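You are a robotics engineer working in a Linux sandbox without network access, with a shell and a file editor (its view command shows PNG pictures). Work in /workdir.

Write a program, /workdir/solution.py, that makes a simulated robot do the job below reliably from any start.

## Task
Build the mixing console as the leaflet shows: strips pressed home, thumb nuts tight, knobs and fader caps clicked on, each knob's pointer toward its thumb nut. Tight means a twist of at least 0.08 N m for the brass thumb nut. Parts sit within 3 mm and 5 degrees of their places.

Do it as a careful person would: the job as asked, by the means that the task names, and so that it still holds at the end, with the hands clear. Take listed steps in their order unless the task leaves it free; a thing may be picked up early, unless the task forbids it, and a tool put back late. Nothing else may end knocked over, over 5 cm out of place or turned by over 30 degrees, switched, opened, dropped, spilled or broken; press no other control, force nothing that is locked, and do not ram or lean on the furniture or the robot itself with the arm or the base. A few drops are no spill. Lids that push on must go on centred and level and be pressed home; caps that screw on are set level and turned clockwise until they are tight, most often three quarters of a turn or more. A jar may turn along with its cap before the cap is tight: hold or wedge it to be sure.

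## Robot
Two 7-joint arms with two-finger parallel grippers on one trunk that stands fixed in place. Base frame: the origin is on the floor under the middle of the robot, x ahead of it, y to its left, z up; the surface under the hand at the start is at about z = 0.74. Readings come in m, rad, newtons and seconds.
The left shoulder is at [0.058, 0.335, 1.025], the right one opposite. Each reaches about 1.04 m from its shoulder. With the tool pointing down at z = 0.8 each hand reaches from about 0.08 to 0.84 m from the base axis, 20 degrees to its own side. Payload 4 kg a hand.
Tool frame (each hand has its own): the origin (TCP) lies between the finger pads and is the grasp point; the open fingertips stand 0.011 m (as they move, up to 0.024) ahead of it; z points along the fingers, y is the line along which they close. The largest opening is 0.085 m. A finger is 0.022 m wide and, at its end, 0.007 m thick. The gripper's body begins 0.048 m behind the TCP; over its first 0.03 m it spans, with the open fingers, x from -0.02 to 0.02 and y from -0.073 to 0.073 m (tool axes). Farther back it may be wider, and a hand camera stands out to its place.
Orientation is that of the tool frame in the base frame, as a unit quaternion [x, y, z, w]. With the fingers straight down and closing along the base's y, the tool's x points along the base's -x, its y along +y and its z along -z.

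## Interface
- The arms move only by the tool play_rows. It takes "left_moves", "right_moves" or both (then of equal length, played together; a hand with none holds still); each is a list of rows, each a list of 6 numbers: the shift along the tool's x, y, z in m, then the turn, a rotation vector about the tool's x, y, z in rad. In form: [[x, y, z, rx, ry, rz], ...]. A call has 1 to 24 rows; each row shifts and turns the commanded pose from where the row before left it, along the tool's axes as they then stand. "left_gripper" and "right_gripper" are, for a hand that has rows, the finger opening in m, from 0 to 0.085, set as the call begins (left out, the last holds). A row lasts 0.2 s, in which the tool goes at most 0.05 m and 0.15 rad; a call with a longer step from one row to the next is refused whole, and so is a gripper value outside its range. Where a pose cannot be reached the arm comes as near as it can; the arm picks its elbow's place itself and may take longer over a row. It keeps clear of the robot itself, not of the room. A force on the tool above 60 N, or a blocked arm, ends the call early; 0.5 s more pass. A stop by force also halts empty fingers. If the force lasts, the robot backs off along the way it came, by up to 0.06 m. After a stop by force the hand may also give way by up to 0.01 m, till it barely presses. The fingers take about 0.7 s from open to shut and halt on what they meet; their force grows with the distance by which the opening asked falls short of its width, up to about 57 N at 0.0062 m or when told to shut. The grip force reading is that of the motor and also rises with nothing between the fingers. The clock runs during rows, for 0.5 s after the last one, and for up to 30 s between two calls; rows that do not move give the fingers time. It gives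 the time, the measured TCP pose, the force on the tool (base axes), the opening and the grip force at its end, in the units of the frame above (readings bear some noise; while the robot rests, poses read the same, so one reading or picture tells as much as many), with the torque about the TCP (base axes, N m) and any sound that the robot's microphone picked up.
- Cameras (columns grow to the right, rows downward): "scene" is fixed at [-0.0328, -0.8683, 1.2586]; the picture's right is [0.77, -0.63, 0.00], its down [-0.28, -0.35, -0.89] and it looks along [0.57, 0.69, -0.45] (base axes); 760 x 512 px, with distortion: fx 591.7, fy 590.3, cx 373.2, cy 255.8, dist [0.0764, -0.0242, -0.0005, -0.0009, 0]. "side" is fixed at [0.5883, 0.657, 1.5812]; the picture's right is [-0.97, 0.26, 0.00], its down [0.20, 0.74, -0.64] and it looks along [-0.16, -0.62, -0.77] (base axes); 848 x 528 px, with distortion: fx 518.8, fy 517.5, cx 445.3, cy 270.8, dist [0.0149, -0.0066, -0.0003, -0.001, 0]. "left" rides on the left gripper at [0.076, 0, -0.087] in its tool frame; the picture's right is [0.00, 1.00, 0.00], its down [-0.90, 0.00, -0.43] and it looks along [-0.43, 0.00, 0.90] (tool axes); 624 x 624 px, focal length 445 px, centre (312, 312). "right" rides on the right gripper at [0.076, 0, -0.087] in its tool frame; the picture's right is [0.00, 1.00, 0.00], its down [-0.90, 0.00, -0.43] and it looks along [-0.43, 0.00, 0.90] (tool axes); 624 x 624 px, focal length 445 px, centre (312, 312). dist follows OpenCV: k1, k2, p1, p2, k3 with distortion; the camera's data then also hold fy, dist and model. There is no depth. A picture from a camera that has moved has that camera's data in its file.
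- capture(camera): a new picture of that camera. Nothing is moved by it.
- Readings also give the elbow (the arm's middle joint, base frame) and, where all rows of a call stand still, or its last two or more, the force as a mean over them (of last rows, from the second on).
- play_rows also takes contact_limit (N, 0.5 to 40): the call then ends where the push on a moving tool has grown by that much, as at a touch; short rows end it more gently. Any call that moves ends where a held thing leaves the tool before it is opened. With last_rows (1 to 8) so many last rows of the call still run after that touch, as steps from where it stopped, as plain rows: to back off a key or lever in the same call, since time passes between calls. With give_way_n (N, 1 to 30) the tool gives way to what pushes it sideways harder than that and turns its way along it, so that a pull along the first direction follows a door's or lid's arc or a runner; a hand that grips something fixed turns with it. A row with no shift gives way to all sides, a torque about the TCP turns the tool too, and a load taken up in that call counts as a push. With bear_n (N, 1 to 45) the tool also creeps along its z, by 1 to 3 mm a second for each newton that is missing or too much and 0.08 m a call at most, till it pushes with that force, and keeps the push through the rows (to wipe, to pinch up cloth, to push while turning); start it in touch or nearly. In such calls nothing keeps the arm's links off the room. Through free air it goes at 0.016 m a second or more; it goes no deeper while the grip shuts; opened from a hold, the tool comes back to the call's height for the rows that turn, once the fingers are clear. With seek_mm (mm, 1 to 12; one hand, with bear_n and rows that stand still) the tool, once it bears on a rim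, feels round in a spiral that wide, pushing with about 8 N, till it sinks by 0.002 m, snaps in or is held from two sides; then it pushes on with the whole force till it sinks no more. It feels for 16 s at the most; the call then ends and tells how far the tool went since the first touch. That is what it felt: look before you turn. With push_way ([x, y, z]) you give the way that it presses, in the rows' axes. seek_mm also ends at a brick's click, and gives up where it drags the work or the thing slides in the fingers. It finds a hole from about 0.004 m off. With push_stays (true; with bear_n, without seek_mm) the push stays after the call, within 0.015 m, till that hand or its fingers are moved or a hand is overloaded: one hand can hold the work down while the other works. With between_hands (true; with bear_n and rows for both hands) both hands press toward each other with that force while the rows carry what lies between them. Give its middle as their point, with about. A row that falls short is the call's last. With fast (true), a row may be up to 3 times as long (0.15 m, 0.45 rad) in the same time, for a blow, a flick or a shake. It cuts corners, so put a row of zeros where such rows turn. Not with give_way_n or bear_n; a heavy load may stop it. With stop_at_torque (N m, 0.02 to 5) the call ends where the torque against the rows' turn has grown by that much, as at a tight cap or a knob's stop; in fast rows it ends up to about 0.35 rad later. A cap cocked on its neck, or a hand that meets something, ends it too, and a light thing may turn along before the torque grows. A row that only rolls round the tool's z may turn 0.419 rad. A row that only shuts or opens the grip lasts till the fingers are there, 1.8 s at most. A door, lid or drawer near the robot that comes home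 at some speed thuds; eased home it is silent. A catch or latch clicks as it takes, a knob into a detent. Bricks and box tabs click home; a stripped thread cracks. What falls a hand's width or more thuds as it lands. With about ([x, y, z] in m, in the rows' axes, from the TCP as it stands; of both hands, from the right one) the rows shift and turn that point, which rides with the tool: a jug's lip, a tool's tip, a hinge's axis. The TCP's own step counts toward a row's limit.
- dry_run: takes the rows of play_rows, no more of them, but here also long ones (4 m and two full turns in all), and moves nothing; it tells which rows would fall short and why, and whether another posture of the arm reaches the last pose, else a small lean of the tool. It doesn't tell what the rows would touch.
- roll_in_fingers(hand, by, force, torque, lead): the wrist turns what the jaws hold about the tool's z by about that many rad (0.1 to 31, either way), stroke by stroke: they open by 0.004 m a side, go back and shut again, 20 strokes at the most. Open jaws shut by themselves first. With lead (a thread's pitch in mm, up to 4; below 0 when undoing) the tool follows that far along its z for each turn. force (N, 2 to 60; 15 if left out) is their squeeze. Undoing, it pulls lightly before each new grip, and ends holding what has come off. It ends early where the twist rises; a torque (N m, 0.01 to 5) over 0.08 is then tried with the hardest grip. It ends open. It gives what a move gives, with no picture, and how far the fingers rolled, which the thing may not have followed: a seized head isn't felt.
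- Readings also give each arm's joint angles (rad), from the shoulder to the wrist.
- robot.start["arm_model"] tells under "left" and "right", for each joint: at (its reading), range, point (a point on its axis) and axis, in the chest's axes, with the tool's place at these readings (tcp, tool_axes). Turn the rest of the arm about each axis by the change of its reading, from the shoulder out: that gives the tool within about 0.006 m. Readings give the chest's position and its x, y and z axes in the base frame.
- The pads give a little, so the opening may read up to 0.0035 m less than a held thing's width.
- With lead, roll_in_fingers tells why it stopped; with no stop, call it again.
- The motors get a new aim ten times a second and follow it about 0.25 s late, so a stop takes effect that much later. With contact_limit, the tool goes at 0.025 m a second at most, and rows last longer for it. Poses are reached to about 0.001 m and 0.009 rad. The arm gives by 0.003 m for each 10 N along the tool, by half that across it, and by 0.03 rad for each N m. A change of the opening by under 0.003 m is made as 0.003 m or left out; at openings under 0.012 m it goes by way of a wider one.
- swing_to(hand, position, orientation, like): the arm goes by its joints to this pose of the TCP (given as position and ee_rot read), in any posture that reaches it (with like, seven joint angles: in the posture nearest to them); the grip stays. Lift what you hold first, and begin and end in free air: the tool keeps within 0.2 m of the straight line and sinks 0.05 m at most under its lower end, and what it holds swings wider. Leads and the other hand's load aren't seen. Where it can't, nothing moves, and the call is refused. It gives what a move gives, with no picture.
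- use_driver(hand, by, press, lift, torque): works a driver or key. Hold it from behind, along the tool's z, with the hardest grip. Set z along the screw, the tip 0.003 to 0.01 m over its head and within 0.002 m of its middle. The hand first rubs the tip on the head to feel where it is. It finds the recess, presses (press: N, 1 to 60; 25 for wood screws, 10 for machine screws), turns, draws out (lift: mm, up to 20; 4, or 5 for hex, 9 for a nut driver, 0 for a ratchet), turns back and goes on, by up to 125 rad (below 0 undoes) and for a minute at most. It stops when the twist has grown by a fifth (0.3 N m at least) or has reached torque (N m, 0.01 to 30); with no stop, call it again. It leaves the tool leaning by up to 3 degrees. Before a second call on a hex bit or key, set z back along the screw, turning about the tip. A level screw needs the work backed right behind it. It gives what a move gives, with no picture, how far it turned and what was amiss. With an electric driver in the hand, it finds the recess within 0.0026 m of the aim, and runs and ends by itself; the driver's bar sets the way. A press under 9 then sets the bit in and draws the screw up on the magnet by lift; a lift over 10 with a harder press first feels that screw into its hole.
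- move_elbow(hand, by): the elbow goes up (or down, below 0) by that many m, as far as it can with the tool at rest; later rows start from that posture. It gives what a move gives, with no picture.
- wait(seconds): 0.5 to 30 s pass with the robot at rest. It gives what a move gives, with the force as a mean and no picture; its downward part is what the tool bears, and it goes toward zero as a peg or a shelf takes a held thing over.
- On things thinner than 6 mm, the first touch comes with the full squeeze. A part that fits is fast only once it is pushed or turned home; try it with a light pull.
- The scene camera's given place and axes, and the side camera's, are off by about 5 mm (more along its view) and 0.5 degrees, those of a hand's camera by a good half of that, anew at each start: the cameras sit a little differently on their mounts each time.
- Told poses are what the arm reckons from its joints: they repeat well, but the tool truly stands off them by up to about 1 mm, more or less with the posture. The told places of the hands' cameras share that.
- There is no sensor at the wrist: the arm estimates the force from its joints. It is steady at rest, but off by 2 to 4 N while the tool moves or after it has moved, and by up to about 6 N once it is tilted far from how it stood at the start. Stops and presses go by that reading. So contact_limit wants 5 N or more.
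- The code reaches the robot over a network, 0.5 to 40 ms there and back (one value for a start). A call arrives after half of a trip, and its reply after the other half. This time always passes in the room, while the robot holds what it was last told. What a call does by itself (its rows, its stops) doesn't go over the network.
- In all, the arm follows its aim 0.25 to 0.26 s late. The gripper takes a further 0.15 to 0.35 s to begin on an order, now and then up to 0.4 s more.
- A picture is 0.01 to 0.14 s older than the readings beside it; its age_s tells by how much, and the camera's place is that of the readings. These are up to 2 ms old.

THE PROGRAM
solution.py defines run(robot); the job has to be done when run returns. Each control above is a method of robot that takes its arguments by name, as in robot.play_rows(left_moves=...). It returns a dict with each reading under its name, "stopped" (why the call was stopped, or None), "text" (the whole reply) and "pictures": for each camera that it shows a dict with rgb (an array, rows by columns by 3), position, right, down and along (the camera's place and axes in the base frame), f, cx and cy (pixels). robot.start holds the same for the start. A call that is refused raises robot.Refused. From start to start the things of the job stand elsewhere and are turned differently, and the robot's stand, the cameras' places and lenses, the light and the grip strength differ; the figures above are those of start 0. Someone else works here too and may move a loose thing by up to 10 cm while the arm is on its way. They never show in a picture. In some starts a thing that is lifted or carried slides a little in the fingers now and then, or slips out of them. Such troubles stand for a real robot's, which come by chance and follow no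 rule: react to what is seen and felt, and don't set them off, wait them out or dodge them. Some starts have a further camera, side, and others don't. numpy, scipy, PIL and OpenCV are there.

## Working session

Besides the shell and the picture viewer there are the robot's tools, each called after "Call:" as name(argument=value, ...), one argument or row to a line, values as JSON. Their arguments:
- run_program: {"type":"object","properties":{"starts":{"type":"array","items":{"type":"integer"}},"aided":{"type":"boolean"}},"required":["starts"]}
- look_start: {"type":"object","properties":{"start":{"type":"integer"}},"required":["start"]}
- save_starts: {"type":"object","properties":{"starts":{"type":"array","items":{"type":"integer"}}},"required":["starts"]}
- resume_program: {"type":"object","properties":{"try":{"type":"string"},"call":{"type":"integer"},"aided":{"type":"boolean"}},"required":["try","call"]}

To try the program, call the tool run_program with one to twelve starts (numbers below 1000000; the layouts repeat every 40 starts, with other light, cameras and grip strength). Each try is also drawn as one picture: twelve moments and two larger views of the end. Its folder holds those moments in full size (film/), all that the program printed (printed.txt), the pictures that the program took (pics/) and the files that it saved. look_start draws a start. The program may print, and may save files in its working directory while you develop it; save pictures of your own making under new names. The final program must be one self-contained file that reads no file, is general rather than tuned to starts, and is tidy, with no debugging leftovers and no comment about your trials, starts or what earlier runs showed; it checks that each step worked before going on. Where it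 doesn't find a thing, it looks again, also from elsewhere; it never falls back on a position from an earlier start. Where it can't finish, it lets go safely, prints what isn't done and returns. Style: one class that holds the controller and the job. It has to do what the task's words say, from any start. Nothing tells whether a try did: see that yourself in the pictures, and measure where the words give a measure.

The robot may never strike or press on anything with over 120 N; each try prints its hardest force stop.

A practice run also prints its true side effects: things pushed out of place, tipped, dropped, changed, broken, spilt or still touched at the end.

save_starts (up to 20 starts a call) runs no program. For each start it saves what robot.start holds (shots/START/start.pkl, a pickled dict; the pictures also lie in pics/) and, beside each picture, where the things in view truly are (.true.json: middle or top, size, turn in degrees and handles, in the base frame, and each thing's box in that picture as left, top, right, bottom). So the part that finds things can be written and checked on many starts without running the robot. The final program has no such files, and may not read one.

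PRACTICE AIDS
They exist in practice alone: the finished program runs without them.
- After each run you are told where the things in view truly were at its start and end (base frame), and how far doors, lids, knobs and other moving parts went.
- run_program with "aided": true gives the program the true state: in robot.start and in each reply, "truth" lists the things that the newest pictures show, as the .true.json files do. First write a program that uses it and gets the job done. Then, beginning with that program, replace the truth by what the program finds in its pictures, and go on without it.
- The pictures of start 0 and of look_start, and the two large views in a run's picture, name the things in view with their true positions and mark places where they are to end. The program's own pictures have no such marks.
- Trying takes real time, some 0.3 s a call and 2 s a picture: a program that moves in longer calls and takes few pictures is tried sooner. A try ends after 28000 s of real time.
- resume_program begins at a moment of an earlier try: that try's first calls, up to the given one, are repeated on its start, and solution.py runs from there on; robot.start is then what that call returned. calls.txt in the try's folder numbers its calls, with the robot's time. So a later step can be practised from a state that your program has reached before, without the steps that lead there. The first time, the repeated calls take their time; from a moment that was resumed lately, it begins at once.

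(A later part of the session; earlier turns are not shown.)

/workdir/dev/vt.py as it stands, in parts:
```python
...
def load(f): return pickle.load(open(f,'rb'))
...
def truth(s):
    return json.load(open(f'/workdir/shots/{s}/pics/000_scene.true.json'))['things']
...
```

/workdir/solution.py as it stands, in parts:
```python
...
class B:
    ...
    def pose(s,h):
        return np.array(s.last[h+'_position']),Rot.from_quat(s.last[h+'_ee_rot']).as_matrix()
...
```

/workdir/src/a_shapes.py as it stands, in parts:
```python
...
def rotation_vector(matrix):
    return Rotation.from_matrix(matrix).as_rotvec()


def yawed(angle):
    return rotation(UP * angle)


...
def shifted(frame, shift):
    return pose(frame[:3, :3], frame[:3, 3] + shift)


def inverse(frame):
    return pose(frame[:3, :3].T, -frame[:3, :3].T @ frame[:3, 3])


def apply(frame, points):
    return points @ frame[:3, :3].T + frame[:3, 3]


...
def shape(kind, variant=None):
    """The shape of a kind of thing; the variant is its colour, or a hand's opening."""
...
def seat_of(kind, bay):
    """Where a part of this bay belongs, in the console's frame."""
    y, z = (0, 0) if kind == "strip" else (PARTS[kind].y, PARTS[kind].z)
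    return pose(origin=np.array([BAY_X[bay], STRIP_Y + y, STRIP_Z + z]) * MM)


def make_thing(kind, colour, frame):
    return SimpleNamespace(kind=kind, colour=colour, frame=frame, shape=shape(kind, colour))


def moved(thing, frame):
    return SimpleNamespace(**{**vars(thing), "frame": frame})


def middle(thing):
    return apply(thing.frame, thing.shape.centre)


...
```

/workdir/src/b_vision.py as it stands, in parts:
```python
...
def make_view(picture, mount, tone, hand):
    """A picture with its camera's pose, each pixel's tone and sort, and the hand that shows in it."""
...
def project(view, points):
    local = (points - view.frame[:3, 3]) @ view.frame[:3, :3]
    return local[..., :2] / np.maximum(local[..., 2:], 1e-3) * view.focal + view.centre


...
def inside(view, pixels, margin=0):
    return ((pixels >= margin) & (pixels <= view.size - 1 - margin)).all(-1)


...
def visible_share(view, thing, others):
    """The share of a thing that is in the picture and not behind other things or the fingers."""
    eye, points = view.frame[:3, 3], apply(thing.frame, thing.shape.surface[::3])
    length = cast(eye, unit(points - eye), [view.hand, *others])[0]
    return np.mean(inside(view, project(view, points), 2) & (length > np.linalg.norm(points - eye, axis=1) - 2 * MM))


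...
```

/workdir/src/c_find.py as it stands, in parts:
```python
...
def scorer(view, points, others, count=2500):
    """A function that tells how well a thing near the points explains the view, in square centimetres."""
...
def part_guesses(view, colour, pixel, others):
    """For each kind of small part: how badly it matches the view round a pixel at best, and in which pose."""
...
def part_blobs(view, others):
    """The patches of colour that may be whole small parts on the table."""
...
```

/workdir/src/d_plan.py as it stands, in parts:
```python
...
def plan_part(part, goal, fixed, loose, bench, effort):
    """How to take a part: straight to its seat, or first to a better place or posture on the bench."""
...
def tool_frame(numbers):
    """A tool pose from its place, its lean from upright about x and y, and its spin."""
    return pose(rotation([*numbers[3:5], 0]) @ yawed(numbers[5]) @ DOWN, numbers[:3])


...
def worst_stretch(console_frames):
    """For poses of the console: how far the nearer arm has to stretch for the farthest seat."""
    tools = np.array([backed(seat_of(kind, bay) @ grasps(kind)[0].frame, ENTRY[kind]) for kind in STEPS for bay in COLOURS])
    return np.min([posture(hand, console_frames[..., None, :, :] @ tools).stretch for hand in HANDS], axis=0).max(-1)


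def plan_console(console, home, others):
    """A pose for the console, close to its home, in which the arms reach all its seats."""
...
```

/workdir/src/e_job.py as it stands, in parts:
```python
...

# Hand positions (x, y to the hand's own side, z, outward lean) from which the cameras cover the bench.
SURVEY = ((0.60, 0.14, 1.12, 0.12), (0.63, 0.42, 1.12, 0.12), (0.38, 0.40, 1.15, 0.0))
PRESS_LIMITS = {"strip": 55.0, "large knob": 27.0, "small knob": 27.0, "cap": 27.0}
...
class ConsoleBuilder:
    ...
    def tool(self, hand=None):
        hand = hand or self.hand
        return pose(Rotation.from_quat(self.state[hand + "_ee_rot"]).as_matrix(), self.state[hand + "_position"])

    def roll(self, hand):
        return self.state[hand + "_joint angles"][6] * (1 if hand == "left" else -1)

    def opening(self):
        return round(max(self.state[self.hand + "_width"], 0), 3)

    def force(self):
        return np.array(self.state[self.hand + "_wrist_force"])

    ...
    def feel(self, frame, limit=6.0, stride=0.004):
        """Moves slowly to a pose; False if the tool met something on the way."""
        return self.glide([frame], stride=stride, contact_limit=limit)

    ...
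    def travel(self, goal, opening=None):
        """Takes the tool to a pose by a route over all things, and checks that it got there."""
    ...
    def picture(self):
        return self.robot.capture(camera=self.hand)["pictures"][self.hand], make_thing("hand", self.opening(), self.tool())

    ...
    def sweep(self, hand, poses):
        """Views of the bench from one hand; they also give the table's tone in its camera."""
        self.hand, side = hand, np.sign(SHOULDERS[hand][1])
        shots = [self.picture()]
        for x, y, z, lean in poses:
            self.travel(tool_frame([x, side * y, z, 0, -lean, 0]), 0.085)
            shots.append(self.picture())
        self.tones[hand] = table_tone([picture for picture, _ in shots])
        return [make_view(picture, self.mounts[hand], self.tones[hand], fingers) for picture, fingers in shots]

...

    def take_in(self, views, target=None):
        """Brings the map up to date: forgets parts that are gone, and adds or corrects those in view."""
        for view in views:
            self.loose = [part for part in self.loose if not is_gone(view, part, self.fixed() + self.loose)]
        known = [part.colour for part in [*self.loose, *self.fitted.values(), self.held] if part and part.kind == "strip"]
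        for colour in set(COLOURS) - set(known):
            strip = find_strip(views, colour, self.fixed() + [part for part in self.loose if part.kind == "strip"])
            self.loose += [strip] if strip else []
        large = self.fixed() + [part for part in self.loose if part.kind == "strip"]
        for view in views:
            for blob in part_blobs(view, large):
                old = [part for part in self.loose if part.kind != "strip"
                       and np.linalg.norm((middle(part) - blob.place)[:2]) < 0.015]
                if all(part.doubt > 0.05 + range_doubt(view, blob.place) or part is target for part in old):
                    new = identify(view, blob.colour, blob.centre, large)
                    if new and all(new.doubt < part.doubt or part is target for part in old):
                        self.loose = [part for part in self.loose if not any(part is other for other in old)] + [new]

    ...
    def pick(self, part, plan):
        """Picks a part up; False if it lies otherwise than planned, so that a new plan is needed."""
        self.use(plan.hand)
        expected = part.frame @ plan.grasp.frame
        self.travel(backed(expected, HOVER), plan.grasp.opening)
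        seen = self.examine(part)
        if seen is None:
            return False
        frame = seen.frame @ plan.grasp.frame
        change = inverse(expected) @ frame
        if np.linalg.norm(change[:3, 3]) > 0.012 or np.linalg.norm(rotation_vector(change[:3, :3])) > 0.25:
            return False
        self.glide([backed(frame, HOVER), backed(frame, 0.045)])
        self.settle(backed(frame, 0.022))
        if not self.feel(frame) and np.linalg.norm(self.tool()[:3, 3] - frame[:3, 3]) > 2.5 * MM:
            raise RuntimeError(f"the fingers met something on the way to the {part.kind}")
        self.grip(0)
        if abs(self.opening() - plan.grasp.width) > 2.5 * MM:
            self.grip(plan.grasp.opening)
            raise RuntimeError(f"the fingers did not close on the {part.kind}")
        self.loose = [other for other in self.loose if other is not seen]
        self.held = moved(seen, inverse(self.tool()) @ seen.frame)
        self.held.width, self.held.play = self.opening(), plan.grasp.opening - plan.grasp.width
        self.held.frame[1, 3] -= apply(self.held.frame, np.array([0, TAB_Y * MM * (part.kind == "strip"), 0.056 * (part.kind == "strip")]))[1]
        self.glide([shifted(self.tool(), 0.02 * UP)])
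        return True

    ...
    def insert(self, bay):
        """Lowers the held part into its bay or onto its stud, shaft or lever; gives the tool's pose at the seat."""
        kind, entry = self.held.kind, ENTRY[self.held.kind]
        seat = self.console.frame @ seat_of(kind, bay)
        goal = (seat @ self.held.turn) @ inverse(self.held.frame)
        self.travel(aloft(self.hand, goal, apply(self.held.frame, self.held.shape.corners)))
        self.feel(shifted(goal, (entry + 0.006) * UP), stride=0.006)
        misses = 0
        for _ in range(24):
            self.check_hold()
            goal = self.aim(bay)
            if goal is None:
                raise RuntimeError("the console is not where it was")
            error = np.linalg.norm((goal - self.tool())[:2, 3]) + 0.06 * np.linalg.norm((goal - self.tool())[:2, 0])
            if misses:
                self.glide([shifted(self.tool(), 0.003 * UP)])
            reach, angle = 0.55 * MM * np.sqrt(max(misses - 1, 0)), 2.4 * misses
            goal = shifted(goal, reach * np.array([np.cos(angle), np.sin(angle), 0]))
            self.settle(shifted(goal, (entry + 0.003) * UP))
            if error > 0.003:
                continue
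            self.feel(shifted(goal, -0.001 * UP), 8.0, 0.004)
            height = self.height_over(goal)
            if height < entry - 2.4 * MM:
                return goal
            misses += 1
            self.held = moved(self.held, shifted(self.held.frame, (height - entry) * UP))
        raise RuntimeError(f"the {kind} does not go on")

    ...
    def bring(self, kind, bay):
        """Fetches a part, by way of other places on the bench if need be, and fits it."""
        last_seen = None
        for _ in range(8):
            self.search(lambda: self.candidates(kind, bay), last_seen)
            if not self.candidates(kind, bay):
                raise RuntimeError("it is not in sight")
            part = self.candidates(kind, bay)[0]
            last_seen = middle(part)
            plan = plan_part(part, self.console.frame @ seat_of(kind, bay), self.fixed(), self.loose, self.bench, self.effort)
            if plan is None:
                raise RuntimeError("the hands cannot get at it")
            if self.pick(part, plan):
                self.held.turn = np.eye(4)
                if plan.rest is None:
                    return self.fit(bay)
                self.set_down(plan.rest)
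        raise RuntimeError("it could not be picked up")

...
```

```bash
cd /workdir; cat >> src/c_find.py <<'EOF'


def range_doubt(view, place):
    return 0.5 * np.linalg.norm(place - view.frame[:3, 3])


def identify(view, colour, pixel, others):
    """The small part that a view shows at a pixel, with the doubt that is left; None if there is none."""
    mismatch, part = min(part_guesses(view, colour, pixel, others).values(), key=lambda guess: guess[0])
    part.doubt = mismatch + range_doubt(view, middle(part))
    return part if mismatch < 0.45 else None


def is_gone(view, part, things):
    """Whether a view shows that a loose part is no longer where the map has it."""
    others = [thing for thing in things if thing is not part]
    if not inside(view, project(view, middle(part))) or visible_share(view, part, others) < 0.75:
        return False
    if part.kind == "strip":
        return scorer(view, apply(part.frame, part.shape.corners), others)(part) < 0
    pixels = np.clip(project(view, apply(part.frame, part.shape.surface)), 0, view.size - 1)
    return np.mean(view.sorts[tuple(np.round(pixels).astype(int).T[::-1])] == (part.colour or YELLOW)) < 0.08


def examine_part(view, part, others):
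    """A small part near its place in the map, measured in a close view; None if there is none."""
    colour, place = part.colour or YELLOW, middle(part)
    pixels = [blob.centre for blob in part_blobs(view, others)
              if blob.colour == colour and np.linalg.norm(blob.place - place) < 0.015]
    found = [identify(view, colour, pixel, others) for pixel in pixels + [project(view, place)] * (part.kind == "nut")]
    seen = min(filter(None, found), key=lambda guess: guess.doubt, default=None)
    if seen is None:
        return None
    turn = np.arctan2(*(seen.frame[:3, :2].T @ part.frame[:3, 0])[::-1])
    turn = {"nut": turn, "cap": np.pi * (abs(turn) > np.pi / 2)}.get(seen.kind, 0)
    seen = moved(seen, seen.frame @ pose(yawed(turn)))
    slack = [0.002, 0.002, 0, 0, 0, 0.1 * (seen.kind != "nut")]
    return moved(seen, fit_edges([view], [seen], others, slack, (5, 3)).frame)


def pose_in_hand(view, part, others):
    """The frame of a held part, which may have shifted or turned a little between the fingers."""
    axes = view.hand.frame[:3, :3]
    if part.kind == "strip":
        return fit_edges([view], [part], others, [0.002, 0.001, 0.001, 0.01, 0.03, 0.01], (12, 6, 3), axes).frame
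    turn = {"nut": 0, "cap": 0.01}.get(part.kind, 0.08)
    return fit_edges([view], [part], others, [0.002, 0.0005, 0, 0, 0, turn], (10, 5, 3), axes).frame
EOF
python3 - <<'EOF'
s=open('/workdir/src/e_job.py').read()
s=s.replace("def take_in(self, views, target=None):","def take_in(self, views):").replace(" or part is target","")
s=s.replace('''        self.held = moved(seen, inverse(self.tool()) @ seen.frame)
        self.held.width, self.held.play = self.opening(), plan.grasp.opening - plan.grasp.width
        self.held.frame[1, 3] -= apply(self.held.frame, np.array([0, TAB_Y * MM * (part.kind == "strip"), 0.056 * (part.kind == "strip")]))[1]
''','''        self.held = moved(seen, shifted(inverse(plan.grasp.frame), (inverse(self.tool()) @ frame)[:3, 3] * [1, 0, 1]))
        self.held.width, self.held.play = self.opening(), plan.grasp.opening - plan.grasp.width
''')
s=s.replace("goal = (seat @ self.held.turn) @ inverse(self.held.frame)","goal = seat @ inverse(self.held.frame)").replace("                self.held.turn = np.eye(4)\n","")
open('/workdir/src/e_job.py','w').write(s)
EOF
cat > dev/wrap.py <<'EOF'


import pickle, time, traceback, sys
np.set_printoptions(suppress=True, linewidth=220, precision=1)
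LOG = open("log.txt", "w")
def log(*a):
    print(*a, file=LOG); LOG.flush()
def yaw_of(f): return np.degrees(np.arctan2(-f[0, 1], f[1, 1]))
def brief(f): return "[%.1f %.1f %.1f|%.1f t%.1f]" % (*(f[:3, 3] * 1000), yaw_of(f), np.degrees(np.arccos(min(1, abs(f[2, 2])))))
def pack(t):
    if isinstance(t, SimpleNamespace): return {k: v for k, v in vars(t).items() if k != "shape"} | {"_thing": 1}
    if isinstance(t, list): return [pack(x) for x in t]
    if isinstance(t, dict): return {k: pack(v) for k, v in t.items()}
    return t
def unpack(t):
    if isinstance(t, dict) and "_thing" in t: return SimpleNamespace(**{k: v for k, v in t.items() if k != "_thing"}, shape=shape(t["kind"], t["colour"]))
    if isinstance(t, list): return [unpack(x) for x in t]
    if isinstance(t, dict): return {k: unpack(v) for k, v in t.items()}
    return t
_fit_edges = fit_edges
def fit_edges(views, group, others, slack, *a, **k):
    r = _fit_edges(views, group, others, slack, *a, **k)
    log("      fit", group[0].kind, r.shift * 1000, r.count, "%.2f" % r.share)
    return r
class Dev(ConsoleBuilder):
    calls = 0; pics = 0; t0 = time.time()
    def snapshot(self): return pack({k: v for k, v in vars(self).items() if k not in ("robot", "state")})
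    def call(self, control, **a):
        r = super().call(control, **a); self.calls += 1; h = self.hand
        extra = [l[:110] for l in r["text"].split("\n") if l and not l.startswith(("left", "right", "chest", "time_s", "truth"))]
        log("   c%d t%.0f %s n%d %s" % (self.calls, r["time_s"], h[0], len(a.get(h + "_moves", [])), "L" if "contact_limit" in a else ""), brief(self.tool()), "w%.1f" % (r[h + "_width"] * 1000), self.force(), "q3 %.1f r%.2f" % (r[h + "_joint angles"][2], self.roll(h)), extra or "")
        return r
    def picture(self):
        o = self.robot.capture(camera=self.hand); p = o["pictures"][self.hand]; self.calls += 1; self.pics += 1
        hand = make_thing("hand", self.opening(), self.tool())
        pickle.dump(dict(pic={k: v for k, v in p.items() if k != "rgb"}, png=cv2.imencode(".png", p["rgb"])[1], tool=self.tool(), opening=self.opening(), state=self.snapshot(), truth=o.get("truth"), by=sys._getframe(2).f_code.co_name), open("v%03d.pkl" % self.pics, "wb"))
        log("   c%d PIC v%03d" % (self.calls, self.pics), sys._getframe(2).f_code.co_name)
        return p, hand
    def bring(self, kind, bay):
        log("== bring", kind, COLOURS[bay], "call", self.calls, "real %.0f" % (time.time() - self.t0))
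        pickle.dump(self.snapshot(), open("s%04d.pkl" % self.calls, "wb"))
        try: return super().bring(kind, bay)
        except Exception as e:
            log("!! ", repr(e)); raise
    def pick(self, part, plan):
        log(" pick", part.kind, brief(part.frame), plan.hand, "tool", brief(part.frame @ plan.grasp.frame), "rest", None if plan.rest is None else brief(plan.rest))
        r = super().pick(part, plan)
        if not r: log(" REPLAN")
        return r
    def aim(self, bay):
        g = super().aim(bay)
        log("  aim", None if g is None else (brief(g), "held", brief(self.held.frame)))
        return g
    def survey(self):
        super().survey()
        log("survey", brief(self.console.frame), self.leaflet and brief(self.leaflet.frame), len(self.loose), {h: (m[:3, 3] * 1000, rotation_vector(m[:3, :3]) * 1000) for h, m in self.mounts.items()})
        pickle.dump(self.snapshot(), open("map.pkl", "wb"))
        print("survey", len(self.loose), "t", self.state["time_s"], "real %.0f" % (time.time() - self.t0))
def run(robot):
    d = Dev(robot)
    try:
        MAIN(d)
    except Exception:
        log(traceback.format_exc()); print(traceback.format_exc()[-700:])
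    print("t", d.state["time_s"], "real %.0f" % (time.time() - d.t0), "calls", d.calls)
EOF
cat > dev/build.py <<'EOF'
import sys,glob,pickle,base64
src=''.join(open(f).read() for f in sorted(glob.glob('/workdir/src/?_*.py')))
if len(sys.argv)>1:
    src+=open('/workdir/dev/wrap.py').read()
    if len(sys.argv)>2: src+='SAVED=%r\n'%open(sys.argv[2],'rb').read()+'def restore(d):\n    vars(d).update(unpack(pickle.loads(SAVED)))\n'
    src+='def MAIN(d):\n    '+sys.argv[1].replace('\\n','\n    ')+'\n'
compile(src,'solution.py','exec')
open('/workdir/solution.py','w').write(src); print(len(src.splitlines()),'lines')
EOF
python3 dev/build.py "d.survey()"
```

```text
1476 lines
```

Call:
run_program(
  starts=[0,7,23,8],
)

```text
start 0: the program ran to its end; ended at 51 s after 28 calls; force stops 0; side effects: none; picture: runs/013_start0/film.png
truly, at the start (base frame, m): console frame middle [0.587, -0.094, 0.772], turned -89.0 degrees; red channel strip middle [0.434, -0.517, 0.76], turned 179.0 degrees; yellow channel strip middle [0.63, 0.101, 0.772], turned -89.0 degrees; green channel strip middle [0.419, 0.052, 0.76], turned 1.0 degrees; blue channel strip middle [0.626, -0.266, 0.772], turned -91.0 degrees; brass thumb nut middle [0.728, -0.361, 0.747], turned 172.0 degrees; brass thumb nut middle [0.556, -0.335, 0.747], turned -86.0 degrees; brass thumb nut middle [0.719, 0.194, 0.747], turned 16.0 degrees; brass thumb nut middle [0.614, 0.281, 0.747], turned 91.0 degrees; large red knob middle [0.436, 0.41, 0.749], turned -125.0 degrees; large yellow knob middle [0.519, -0.476, 0.749], turned 96.0 degrees; large green knob middle [0.447, -0.189, 0.749], turned -22.0 degrees; large blue knob middle [0.428, 0.354, 0.749], turned 124.0 degrees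; small red knob middle [0.4, 0.23, 0.749], turned 87.0 degrees; small yellow knob middle [0.654, -0.451, 0.749], turned 99.0 degrees; small green knob middle [0.594, -0.529, 0.749], turned -52.0 degrees
truly, at the end (base frame, m): console frame middle [0.587, -0.094, 0.772], turned -89.0 degrees; red channel strip middle [0.434, -0.517, 0.76], turned 179.0 degrees; yellow channel strip middle [0.63, 0.101, 0.772], turned -89.0 degrees; green channel strip middle [0.419, 0.052, 0.76], turned 1.0 degrees; blue channel strip middle [0.626, -0.266, 0.772], turned -91.0 degrees; brass thumb nut middle [0.728, -0.361, 0.747], turned 172.0 degrees; brass thumb nut middle [0.556, -0.335, 0.747], turned -86.0 degrees; brass thumb nut middle [0.719, 0.194, 0.747], turned 16.0 degrees; brass thumb nut middle [0.614, 0.281, 0.747], turned 91.0 degrees; large red knob middle [0.436, 0.41, 0.749], turned -125.0 degrees; large yellow knob middle [0.519, -0.476, 0.749], turned 96.0 degrees; large green knob middle [0.447, -0.189, 0.749], turned -22.0 degrees; large blue knob middle [0.428, 0.354, 0.749], turned 124.0 degrees; small red knob middle [0.4, 0.23, 0.749], turned 87.0 degrees; small yellow knob middle [0.654, -0.451, 0.749], turned 99.0 degrees; small green knob middle [0.594, -0.529, 0.749], turned -52.0 degrees
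survey 20 t 50.9 real 85
t 50.9 real 85 calls 28

start 7: the program ran to its end; ended at 50 s after 28 calls; force stops 0; side effects: none; picture: runs/013_start7/film.png
truly, at the start (base frame, m): console frame middle [0.479, 0.058, 0.772], turned -88.0 degrees; red channel strip middle [0.36, -0.413, 0.76], turned 152.0 degrees; yellow channel strip middle [0.513, 0.233, 0.772], turned -87.0 degrees; green channel strip middle [0.569, 0.324, 0.76], turned 78.0 degrees; blue channel strip middle [0.524, -0.131, 0.772], turned -89.0 degrees; brass thumb nut middle [0.517, -0.32, 0.747], turned -174.0 degrees; brass thumb nut middle [0.477, -0.256, 0.747], turned -147.0 degrees; brass thumb nut middle [0.577, 0.568, 0.747], turned 98.0 degrees; brass thumb nut middle [0.58, 0.457, 0.747], turned -99.0 degrees; large red knob middle [0.279, 0.425, 0.749], turned -14.0 degrees; large yellow knob middle [0.64, -0.314, 0.749], turned -79.0 degrees; large green knob middle [0.331, -0.034, 0.749], turned -176.0 degrees; large blue knob middle [0.321, 0.202, 0.749], turned 2.0 degrees; small red knob middle [0.548, 0.53, 0.749], turned -85.0 degrees; small yellow knob middle [0.589, -0.329, 0.749], turned -162.0 degrees; small green knob middle [0.63, -0.081, 0.749], turned -87.0 degrees
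truly, at the end (base frame, m): console frame middle [0.479, 0.058, 0.772], turned -88.0 degrees; red channel strip middle [0.36, -0.413, 0.76], turned 152.0 degrees; yellow channel strip middle [0.513, 0.233, 0.772], turned -87.0 degrees; green channel strip middle [0.569, 0.324, 0.76], turned 78.0 degrees; blue channel strip middle [0.524, -0.131, 0.772], turned -89.0 degrees; brass thumb nut middle [0.517, -0.32, 0.747], turned -174.0 degrees; brass thumb nut middle [0.477, -0.256, 0.747], turned -147.0 degrees; brass thumb nut middle [0.577, 0.568, 0.747], turned 98.0 degrees; brass thumb nut middle [0.58, 0.457, 0.747], turned -99.0 degrees; large red knob middle [0.279, 0.425, 0.749], turned -14.0 degrees; large yellow knob middle [0.64, -0.314, 0.749], turned -79.0 degrees; large green knob middle [0.331, -0.034, 0.749], turned -176.0 degrees; large blue knob middle [0.321, 0.202, 0.749], turned 2.0 degrees; small red knob middle [0.548, 0.53, 0.749], turned -85.0 degrees; small yellow knob middle [0.589, -0.329, 0.749], turned -162.0 degrees; small green knob middle [0.63, -0.081, 0.749], turned -87.0 degrees
survey 20 t 50.0 real 76
t 50.0 real 76 calls 28

start 23: the program ran to its end; ended at 53 s after 28 calls; force stops 0; side effects: none; picture: runs/013_start23/film.png
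truly, at the start (base frame, m): console frame middle [0.655, -0.086, 0.772], turned -93.0 degrees; red channel strip middle [0.62, -0.349, 0.772], turned -91.0 degrees; yellow channel strip middle [0.603, 0.106, 0.772], turned -91.0 degrees; green channel strip middle [0.632, 0.22, 0.76], turned -93.0 degrees; blue channel strip middle [0.624, -0.284, 0.772], turned -93.0 degrees; brass thumb nut middle [0.681, -0.558, 0.747], turned 165.0 degrees; brass thumb nut middle [0.646, -0.611, 0.747], turned -54.0 degrees; brass thumb nut middle [0.387, 0.152, 0.747], turned -131.0 degrees; brass thumb nut middle [0.84, 0.221, 0.747], turned 117.0 degrees; large red knob middle [0.467, 0.079, 0.749], turned 120.0 degrees; large yellow knob middle [0.72, -0.511, 0.749], turned 46.0 degrees; large green knob middle [0.578, -0.423, 0.749], turned -155.0 degrees; large blue knob middle [0.689, 0.319, 0.749], turned 118.0 degrees; small red knob middle [0.519, 0.35, 0.749], turned -52.0 degrees; small yellow knob middle [0.62, -0.514, 0.749], turned -104.0 degrees; small green knob middle [0.464, -0.252, 0.749], turned -171.0 degrees
truly, at the end (base frame, m): console frame middle [0.655, -0.086, 0.772], turned -93.0 degrees; red channel strip middle [0.62, -0.349, 0.772], turned -91.0 degrees; yellow channel strip middle [0.603, 0.106, 0.772], turned -91.0 degrees; green channel strip middle [0.632, 0.22, 0.76], turned -93.0 degrees; blue channel strip middle [0.624, -0.284, 0.772], turned -93.0 degrees; brass thumb nut middle [0.681, -0.558, 0.747], turned 165.0 degrees; brass thumb nut middle [0.646, -0.611, 0.747], turned -54.0 degrees; brass thumb nut middle [0.387, 0.152, 0.747], turned -131.0 degrees; brass thumb nut middle [0.84, 0.221, 0.747], turned 117.0 degrees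; large red knob middle [0.467, 0.079, 0.749], turned 120.0 degrees; large yellow knob middle [0.72, -0.511, 0.749], turned 46.0 degrees; large green knob middle [0.578, -0.423, 0.749], turned -155.0 degrees; large blue knob middle [0.689, 0.319, 0.749], turned 118.0 degrees; small red knob middle [0.519, 0.35, 0.749], turned -52.0 degrees; small yellow knob middle [0.62, -0.514, 0.749], turned -104.0 degrees; small green knob middle [0.464, -0.252, 0.749], turned -171.0 degrees
survey 20 t 52.8 real 82
t 52.8 real 82 calls 28

start 8: the program ran to its end; ended at 58 s after 30 calls; force stops 0; side effects: none; picture: runs/013_start8/film.png
truly, at the start (base frame, m): console frame middle [0.58, 0.016, 0.772], turned -88.0 degrees; red channel strip middle [0.736, 0.004, 0.76], turned 3.0 degrees; yellow channel strip middle [0.455, 0.259, 0.76], turned 176.0 degrees; green channel strip middle [0.618, 0.315, 0.76], turned -161.0 degrees; blue channel strip middle [0.557, -0.164, 0.76], turned 91.0 degrees; brass thumb nut middle [0.507, -0.297, 0.747], turned 25.0 degrees; brass thumb nut middle [0.488, -0.503, 0.747], turned -42.0 degrees; brass thumb nut middle [0.694, 0.186, 0.747], turned -140.0 degrees; brass thumb nut middle [0.717, 0.316, 0.747], turned -24.0 degrees; large red knob middle [0.744, 0.231, 0.749], turned -109.0 degrees; large yellow knob middle [0.78, -0.394, 0.749], turned 10.0 degrees; large green knob middle [0.677, -0.48, 0.749], turned -3.0 degrees; large blue knob middle [0.751, 0.456, 0.749], turned 108.0 degrees; small red knob middle [0.665, 0.53, 0.749], turned 126.0 degrees; small yellow knob middle [0.696, -0.199, 0.749], turned -29.0 degrees; small green knob middle [0.386, -0.34, 0.749], turned 2.0 degrees
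truly, at the end (base frame, m): console frame middle [0.58, 0.016, 0.772], turned -88.0 degrees; red channel strip middle [0.736, 0.004, 0.76], turned 3.0 degrees; yellow channel strip middle [0.455, 0.259, 0.76], turned 176.0 degrees; green channel strip middle [0.618, 0.315, 0.76], turned -161.0 degrees; blue channel strip middle [0.557, -0.164, 0.76], turned 91.0 degrees; brass thumb nut middle [0.507, -0.297, 0.747], turned 25.0 degrees; brass thumb nut middle [0.488, -0.503, 0.747], turned -42.0 degrees; brass thumb nut middle [0.694, 0.186, 0.747], turned -140.0 degrees; brass thumb nut middle [0.717, 0.316, 0.747], turned -24.0 degrees; large red knob middle [0.744, 0.231, 0.749], turned -109.0 degrees; large yellow knob middle [0.78, -0.394, 0.749], turned 10.0 degrees; large green knob middle [0.677, -0.48, 0.749], turned -3.0 degrees; large blue knob middle [0.751, 0.456, 0.749], turned 108.0 degrees; small red knob middle [0.665, 0.53, 0.749], turned 126.0 degrees; small yellow knob middle [0.696, -0.199, 0.749], turned -29.0 degrees; small green knob middle [0.386, -0.34, 0.749], turned 2.0 degrees
survey 20 t 58.4 real 82
t 58.4 real 82 calls 30
```

```bash
cd /workdir; wc -l src/*; cut -c1-170 runs/013_start23/log.txt; grep -h "survey\|fit" runs/013_start{0,7,8}/log.txt | cut -c1-230; du -sh runs/013_start0; df -h /workdir | tail -1
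```

```text
  279 src/a_shapes.py
  161 src/b_vision.py
  275 src/c_find.py
  232 src/d_plan.py
  462 src/e_job.py
 1409 total
   c1 PIC v001 survey
   c2 t2 r n6  [599.4 -138.8 1120.4|-0.1 t6.7] w85.1 [-1.3  1.8  0.7] q3 -1.0 r-2.46 
   c3 PIC v002 survey
   c4 t4 r n9  [631.6 -420.7 1120.2|0.5 t7.2] w85.1 [ 1.7  0.4 -0.4] q3 -1.1 r-2.97 
   c5 PIC v003 survey
   c6 t7 r n8  [379.9 -398.8 1150.2|-0.5 t0.3] w85.1 [-0.3  1.3  0.1] q3 -1.6 r-2.99 
   c7 PIC v004 survey
   c8 PIC v005 survey
   c9 t11 l n8  [379.9 400.1 1150.3|-0.1 t0.0] w85.1 [ 0.1 -1.3  1.1] q3 -1.5 r3.06 
   c10 PIC v006 survey
   c11 t14 l n8  [629.6 421.1 1119.6|0.2 t6.9] w85.1 [-1.  -0.2  0.7] q3 -1.1 r2.94 
   c12 PIC v007 survey
   c13 t16 l n9  [600.2 139.9 1121.1|0.2 t6.9] w85.1 [-0.2  0.5  1.3] q3 -1.1 r2.44 
   c14 PIC v008 survey
   c15 t23 r n20  [321.1 -579.6 999.2|-136.8 t0.5] w85.1 [-1.   1.3  0.3] q3 -0.9 r-1.27 
   c16 t26 l n8  [628.6 -65.2 958.3|24.1 t11.5] w85.1 [-0.4 -0.5 -0.1] q3 -0.9 r1.77 
   c17 PIC v009 calibrate
   c18 t30 l n18  [628.7 -63.4 958.4|144.9 t11.5] w85.1 [0.2 0.5 1.5] q3 -0.6 r-0.21 
   c19 PIC v010 calibrate
   c20 t35 l n18  [628.8 -63.4 958.9|-93.7 t11.5] w85.1 [ 0.7  0.1 -0.2] q3 -0.2 r-2.17 
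   c21 PIC v011 calibrate
      fit console [-3.1 -3.1 -0.  -0.   0.  -1.9] 3310 0.89
   c22 t40 l n19  [323.3 581.9 1000.6|-51.6 t0.1] w85.1 [-0.1 -0.2  0.8] q3 0.3 r-1.42 
   c23 t44 r n16  [655.2 -87.4 958.2|-37.2 t0.6] w85.1 [-0.4  1.  -0.1] q3 -1.0 r-1.80 
   c24 PIC v012 calibrate
   c25 t48 r n18  [654.2 -87.0 961.9|-157.6 t0.2] w85.1 [-0.6  2.1  0.9] q3 -0.7 r0.21 
   c26 PIC v013 calibrate
   c27 t53 r n18  [653.6 -85.8 962.2|82.5 t0.4] w85.1 [-0.9  1.1 -0.9] q3 -0.3 r2.20 
   c28 PIC v014 calibrate
      fit console [ 0.6  0.5  0.  -0.  -0.   2. ] 4350 0.92
survey [654.0 -85.7 740.0|-92.9 t0.0] [808.0 -48.0 740.0|-91.5 t25.2] 20 {'left': (array([-1.1,  3.1, -1.2]), array([0.3, 7.8, 0.2])), 'right': (array([-1.7, -1.4,  2.7])
   c1 PIC v001 survey
   c3 PIC v002 survey
   c5 PIC v003 survey
   c7 PIC v004 survey
   c8 PIC v005 survey
   c10 PIC v006 survey
   c12 PIC v007 survey
   c14 PIC v008 survey
      fit console [-4.6 -1.1 -0.  -0.   0.   1. ] 3371 0.95
      fit console [ 0.5 -0.9 -0.  -0.   0.  -1.7] 4526 0.93
survey [586.6 -93.6 740.0|-89.3 t0.0] [820.0 -64.0 740.0|-88.5 t25.2] 20 {'left': (array([ 1.8,  2.8, -2.5]), array([ 0.2, -1.5, -3.5])), 'right': (array([-2.2, -0.6, -3.2]), array([ 0.4, -1.5,  0.9]))}
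   c1 PIC v001 survey
   c3 PIC v002 survey
   c5 PIC v003 survey
   c7 PIC v004 survey
   c8 PIC v005 survey
   c10 PIC v006 survey
   c12 PIC v007 survey
   c14 PIC v008 survey
      fit console [ 2.3 -2.5 -0.  -0.  -0.  -2.8] 3867 0.94
      fit console [-0.  -0.7 -0.  -0.  -0.  -2.7] 3661 0.96
survey [478.0 57.6 740.0|-87.9 t0.0] [716.0 0.0 740.0|-88.5 t25.2] 20 {'left': (array([-0.7,  3.2, -8.3]), array([-3.4,  1.6, -0.5])), 'right': (array([-2.7,  2.2,  1.1]), array([ 1.3, -1.5,  4. ]))}
   c1 PIC v001 survey
   c3 PIC v002 survey
   c7 PIC v003 survey
   c9 PIC v004 survey
   c10 PIC v005 survey
   c12 PIC v006 survey
   c14 PIC v007 survey
   c16 PIC v008 survey
      fit console [ 1.6 -2.8 -0.  -0.  -0.  -6.9] 3927 0.90
      fit console [-0.4  1.  -0.   0.  -0.   3.1] 3934 0.92
survey [579.3 17.4 740.0|-87.8 t0.0] [804.0 44.0 740.0|-87.0 t25.2] 20 {'left': (array([ 0.5,  0.2, -2.3]), array([ 0.7, -1.2,  3.3])), 'right': (array([ 0.4,  1.1, -1.4]), array([-0.9, -5.9,  0.6]))}
22M	runs/013_start0
/dev/vda        252G  2.5G   79G   3% /
```

```bash
cd /workdir; cat >> dev/vt.py <<'EOF'
def unpack(t):
    if isinstance(t, dict) and "_thing" in t: return SimpleNamespace(**{k: v for k, v in t.items() if k != "_thing"}, shape=shape(t["kind"], t["colour"]))
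    if isinstance(t, list): return [unpack(x) for x in t]
    if isinstance(t, dict): return {k: unpack(v) for k, v in t.items()}
    return t
def yaw_of(f): return np.degrees(np.arctan2(-f[0, 1], f[1, 1]))
def brief(f): return "[%.1f %.1f %.1f|%.1f t%.1f]" % (*(f[:3, 3] * 1000), yaw_of(f), np.degrees(np.arccos(min(1, abs(f[2, 2])))))
def replay(run,n):
    d=load(f'/workdir/runs/{run}/v{n:03d}.pkl'); S=SimpleNamespace(**unpack(d['state'])); pic=dict(d['pic'],rgb=cv2.imdecode(d['png'],1))
    S.assembly=[S.console]+[moved(p,S.console.frame@p.frame) for p in S.fitted.values()]
    S.fixed=S.assembly+([S.leaflet] if S.leaflet else []); S.truth=d['truth']; S.by=d['by']
    return make_view(pic,S.mounts[S.hand],S.tones[S.hand],make_thing('hand',d['opening'],d['tool'])),S
EOF
cat > dev/t11.py <<'EOF'
exec(open('/workdir/dev/vt.py').read())
for run in sys.argv[1:]:
    S=SimpleNamespace(**unpack(load(run+'/map.pkl'))); s=int(run.split('start')[1])%40; T=truth(s)
    errs=[np.linalg.norm((middle(p)-min(T,key=lambda t:np.linalg.norm(middle(p)-t['centre']))['centre'])[:2])*1000 for p in S.loose]
    print(run,len(S.loose),'err',np.round(sorted(errs)[:15],0).astype(int).tolist(),'stretch %.3f'%worst_stretch(S.console.frame))
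    if worst_stretch(S.console.frame)>FULL_STRETCH-0.004:
        g=plan_console(S.console,S.console.frame,S.loose); print('   drag',brief(S.console.frame),brief(g),'%.3f'%worst_stretch(g)); S.console=moved(S.console,g)
    fitted=[]; out=[]; t0=time.time()
    for kind,bay in product(STEPS,COLOURS):
        c=[p for p in S.loose if p.kind==kind and p.colour in(bay,None)]
        if not c: out.append('MISSING'+kind); continue
        part=c[0]; goal=S.console.frame@seat_of(kind,bay); txt=''
        for k in range(4):
            plan=plan_part(part,goal,[S.console,S.leaflet]+fitted,S.loose,S.bench,lambda h,f:0)
            if plan is None: txt+='FAIL:%s:%s'%(kind,brief(part.frame)); break
            tilt=np.degrees(np.arccos(-(part.frame@plan.grasp.frame)[2,2]))
            txt+=plan.hand[0]+('%d'%round(tilt) if tilt>2 else '')
            if plan.rest is None: break
            txt+='>'; S.loose=[p for p in S.loose if p is not part]; part=moved(part,plan.rest); S.loose.append(part)
        S.loose=[p for p in S.loose if p is not part]; fitted.append(moved(part,goal)); out.append(txt)
    print('   ',' '.join(out),'%.1fs'%(time.time()-t0))
EOF
python3 dev/t11.py runs/013_start*
```

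```text
runs/013_start0 20 err [0, 0, 0, 1, 1, 1, 1, 1, 1, 1, 1, 2, 2, 2, 2] stretch 0.707
    r39>r l l12>r r l l>r r r l r r>r l>r r r r r r l l22>l r22>r 1.9s
runs/013_start23 20 err [0, 0, 1, 1, 1, 1, 1, 1, 1, 1, 1, 1, 2, 2, 2] stretch 0.772
   drag [654.0 -85.7 740.0|-92.9 t0.0] [609.0 -85.7 740.0|-77.9 t0.0] 0.709
    r l l39>l r l l22>r r r l r r l>r l r r r r22>r l22>l l l 1.3s
runs/013_start7 20 err [0, 0, 0, 1, 1, 1, 1, 1, 1, 1, 1, 1, 1, 2, 2] stretch 0.606
    r39>r l r39>l r l l r r l22>l r l r l r r r r l l l22>l 1.3s
runs/013_start8 20 err [0, 1, 1, 1, 1, 1, 2, 2, 2, 2, 2, 2, 2, 2, 3] stretch 0.697
    r12>r l39>r l12>l r39>r l r>l r l l r22>r r l l r r r r l l l 1.5s
```

```bash
cd /workdir; python3 - <<'EOF'
s=open('/workdir/src/e_job.py').read()
s=s.replace('''# Hand positions (x, y to the hand's own side, z, outward lean) from which the cameras cover the bench.
SURVEY = ((0.60, 0.14, 1.12, 0.12), (0.63, 0.42, 1.12, 0.12), (0.38, 0.40, 1.15, 0.0))''','''# Left-hand poses (x, y, z, forward lean, spin) from which its camera covers its half of the bench.
SURVEY = ((0.60, 0.14, 1.12, 0.12, 0.0), (0.63, 0.35, 1.12, 0.12, 0.45), (0.38, 0.34, 1.15, 0.0, 0.6))''')
s=s.replace('''        for x, y, z, lean in poses:
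            self.travel(tool_frame([x, side * y, z, 0, -lean, 0]), 0.085)''','''        for x, y, z, lean, spin in poses:
            self.travel(tool_frame([x, side * y, z, 0, -lean, side * spin]), 0.085)''')
open('/workdir/src/e_job.py','w').write(s)
EOF
python3 dev/build.py "d.build()"
```

```text
1476 lines
```

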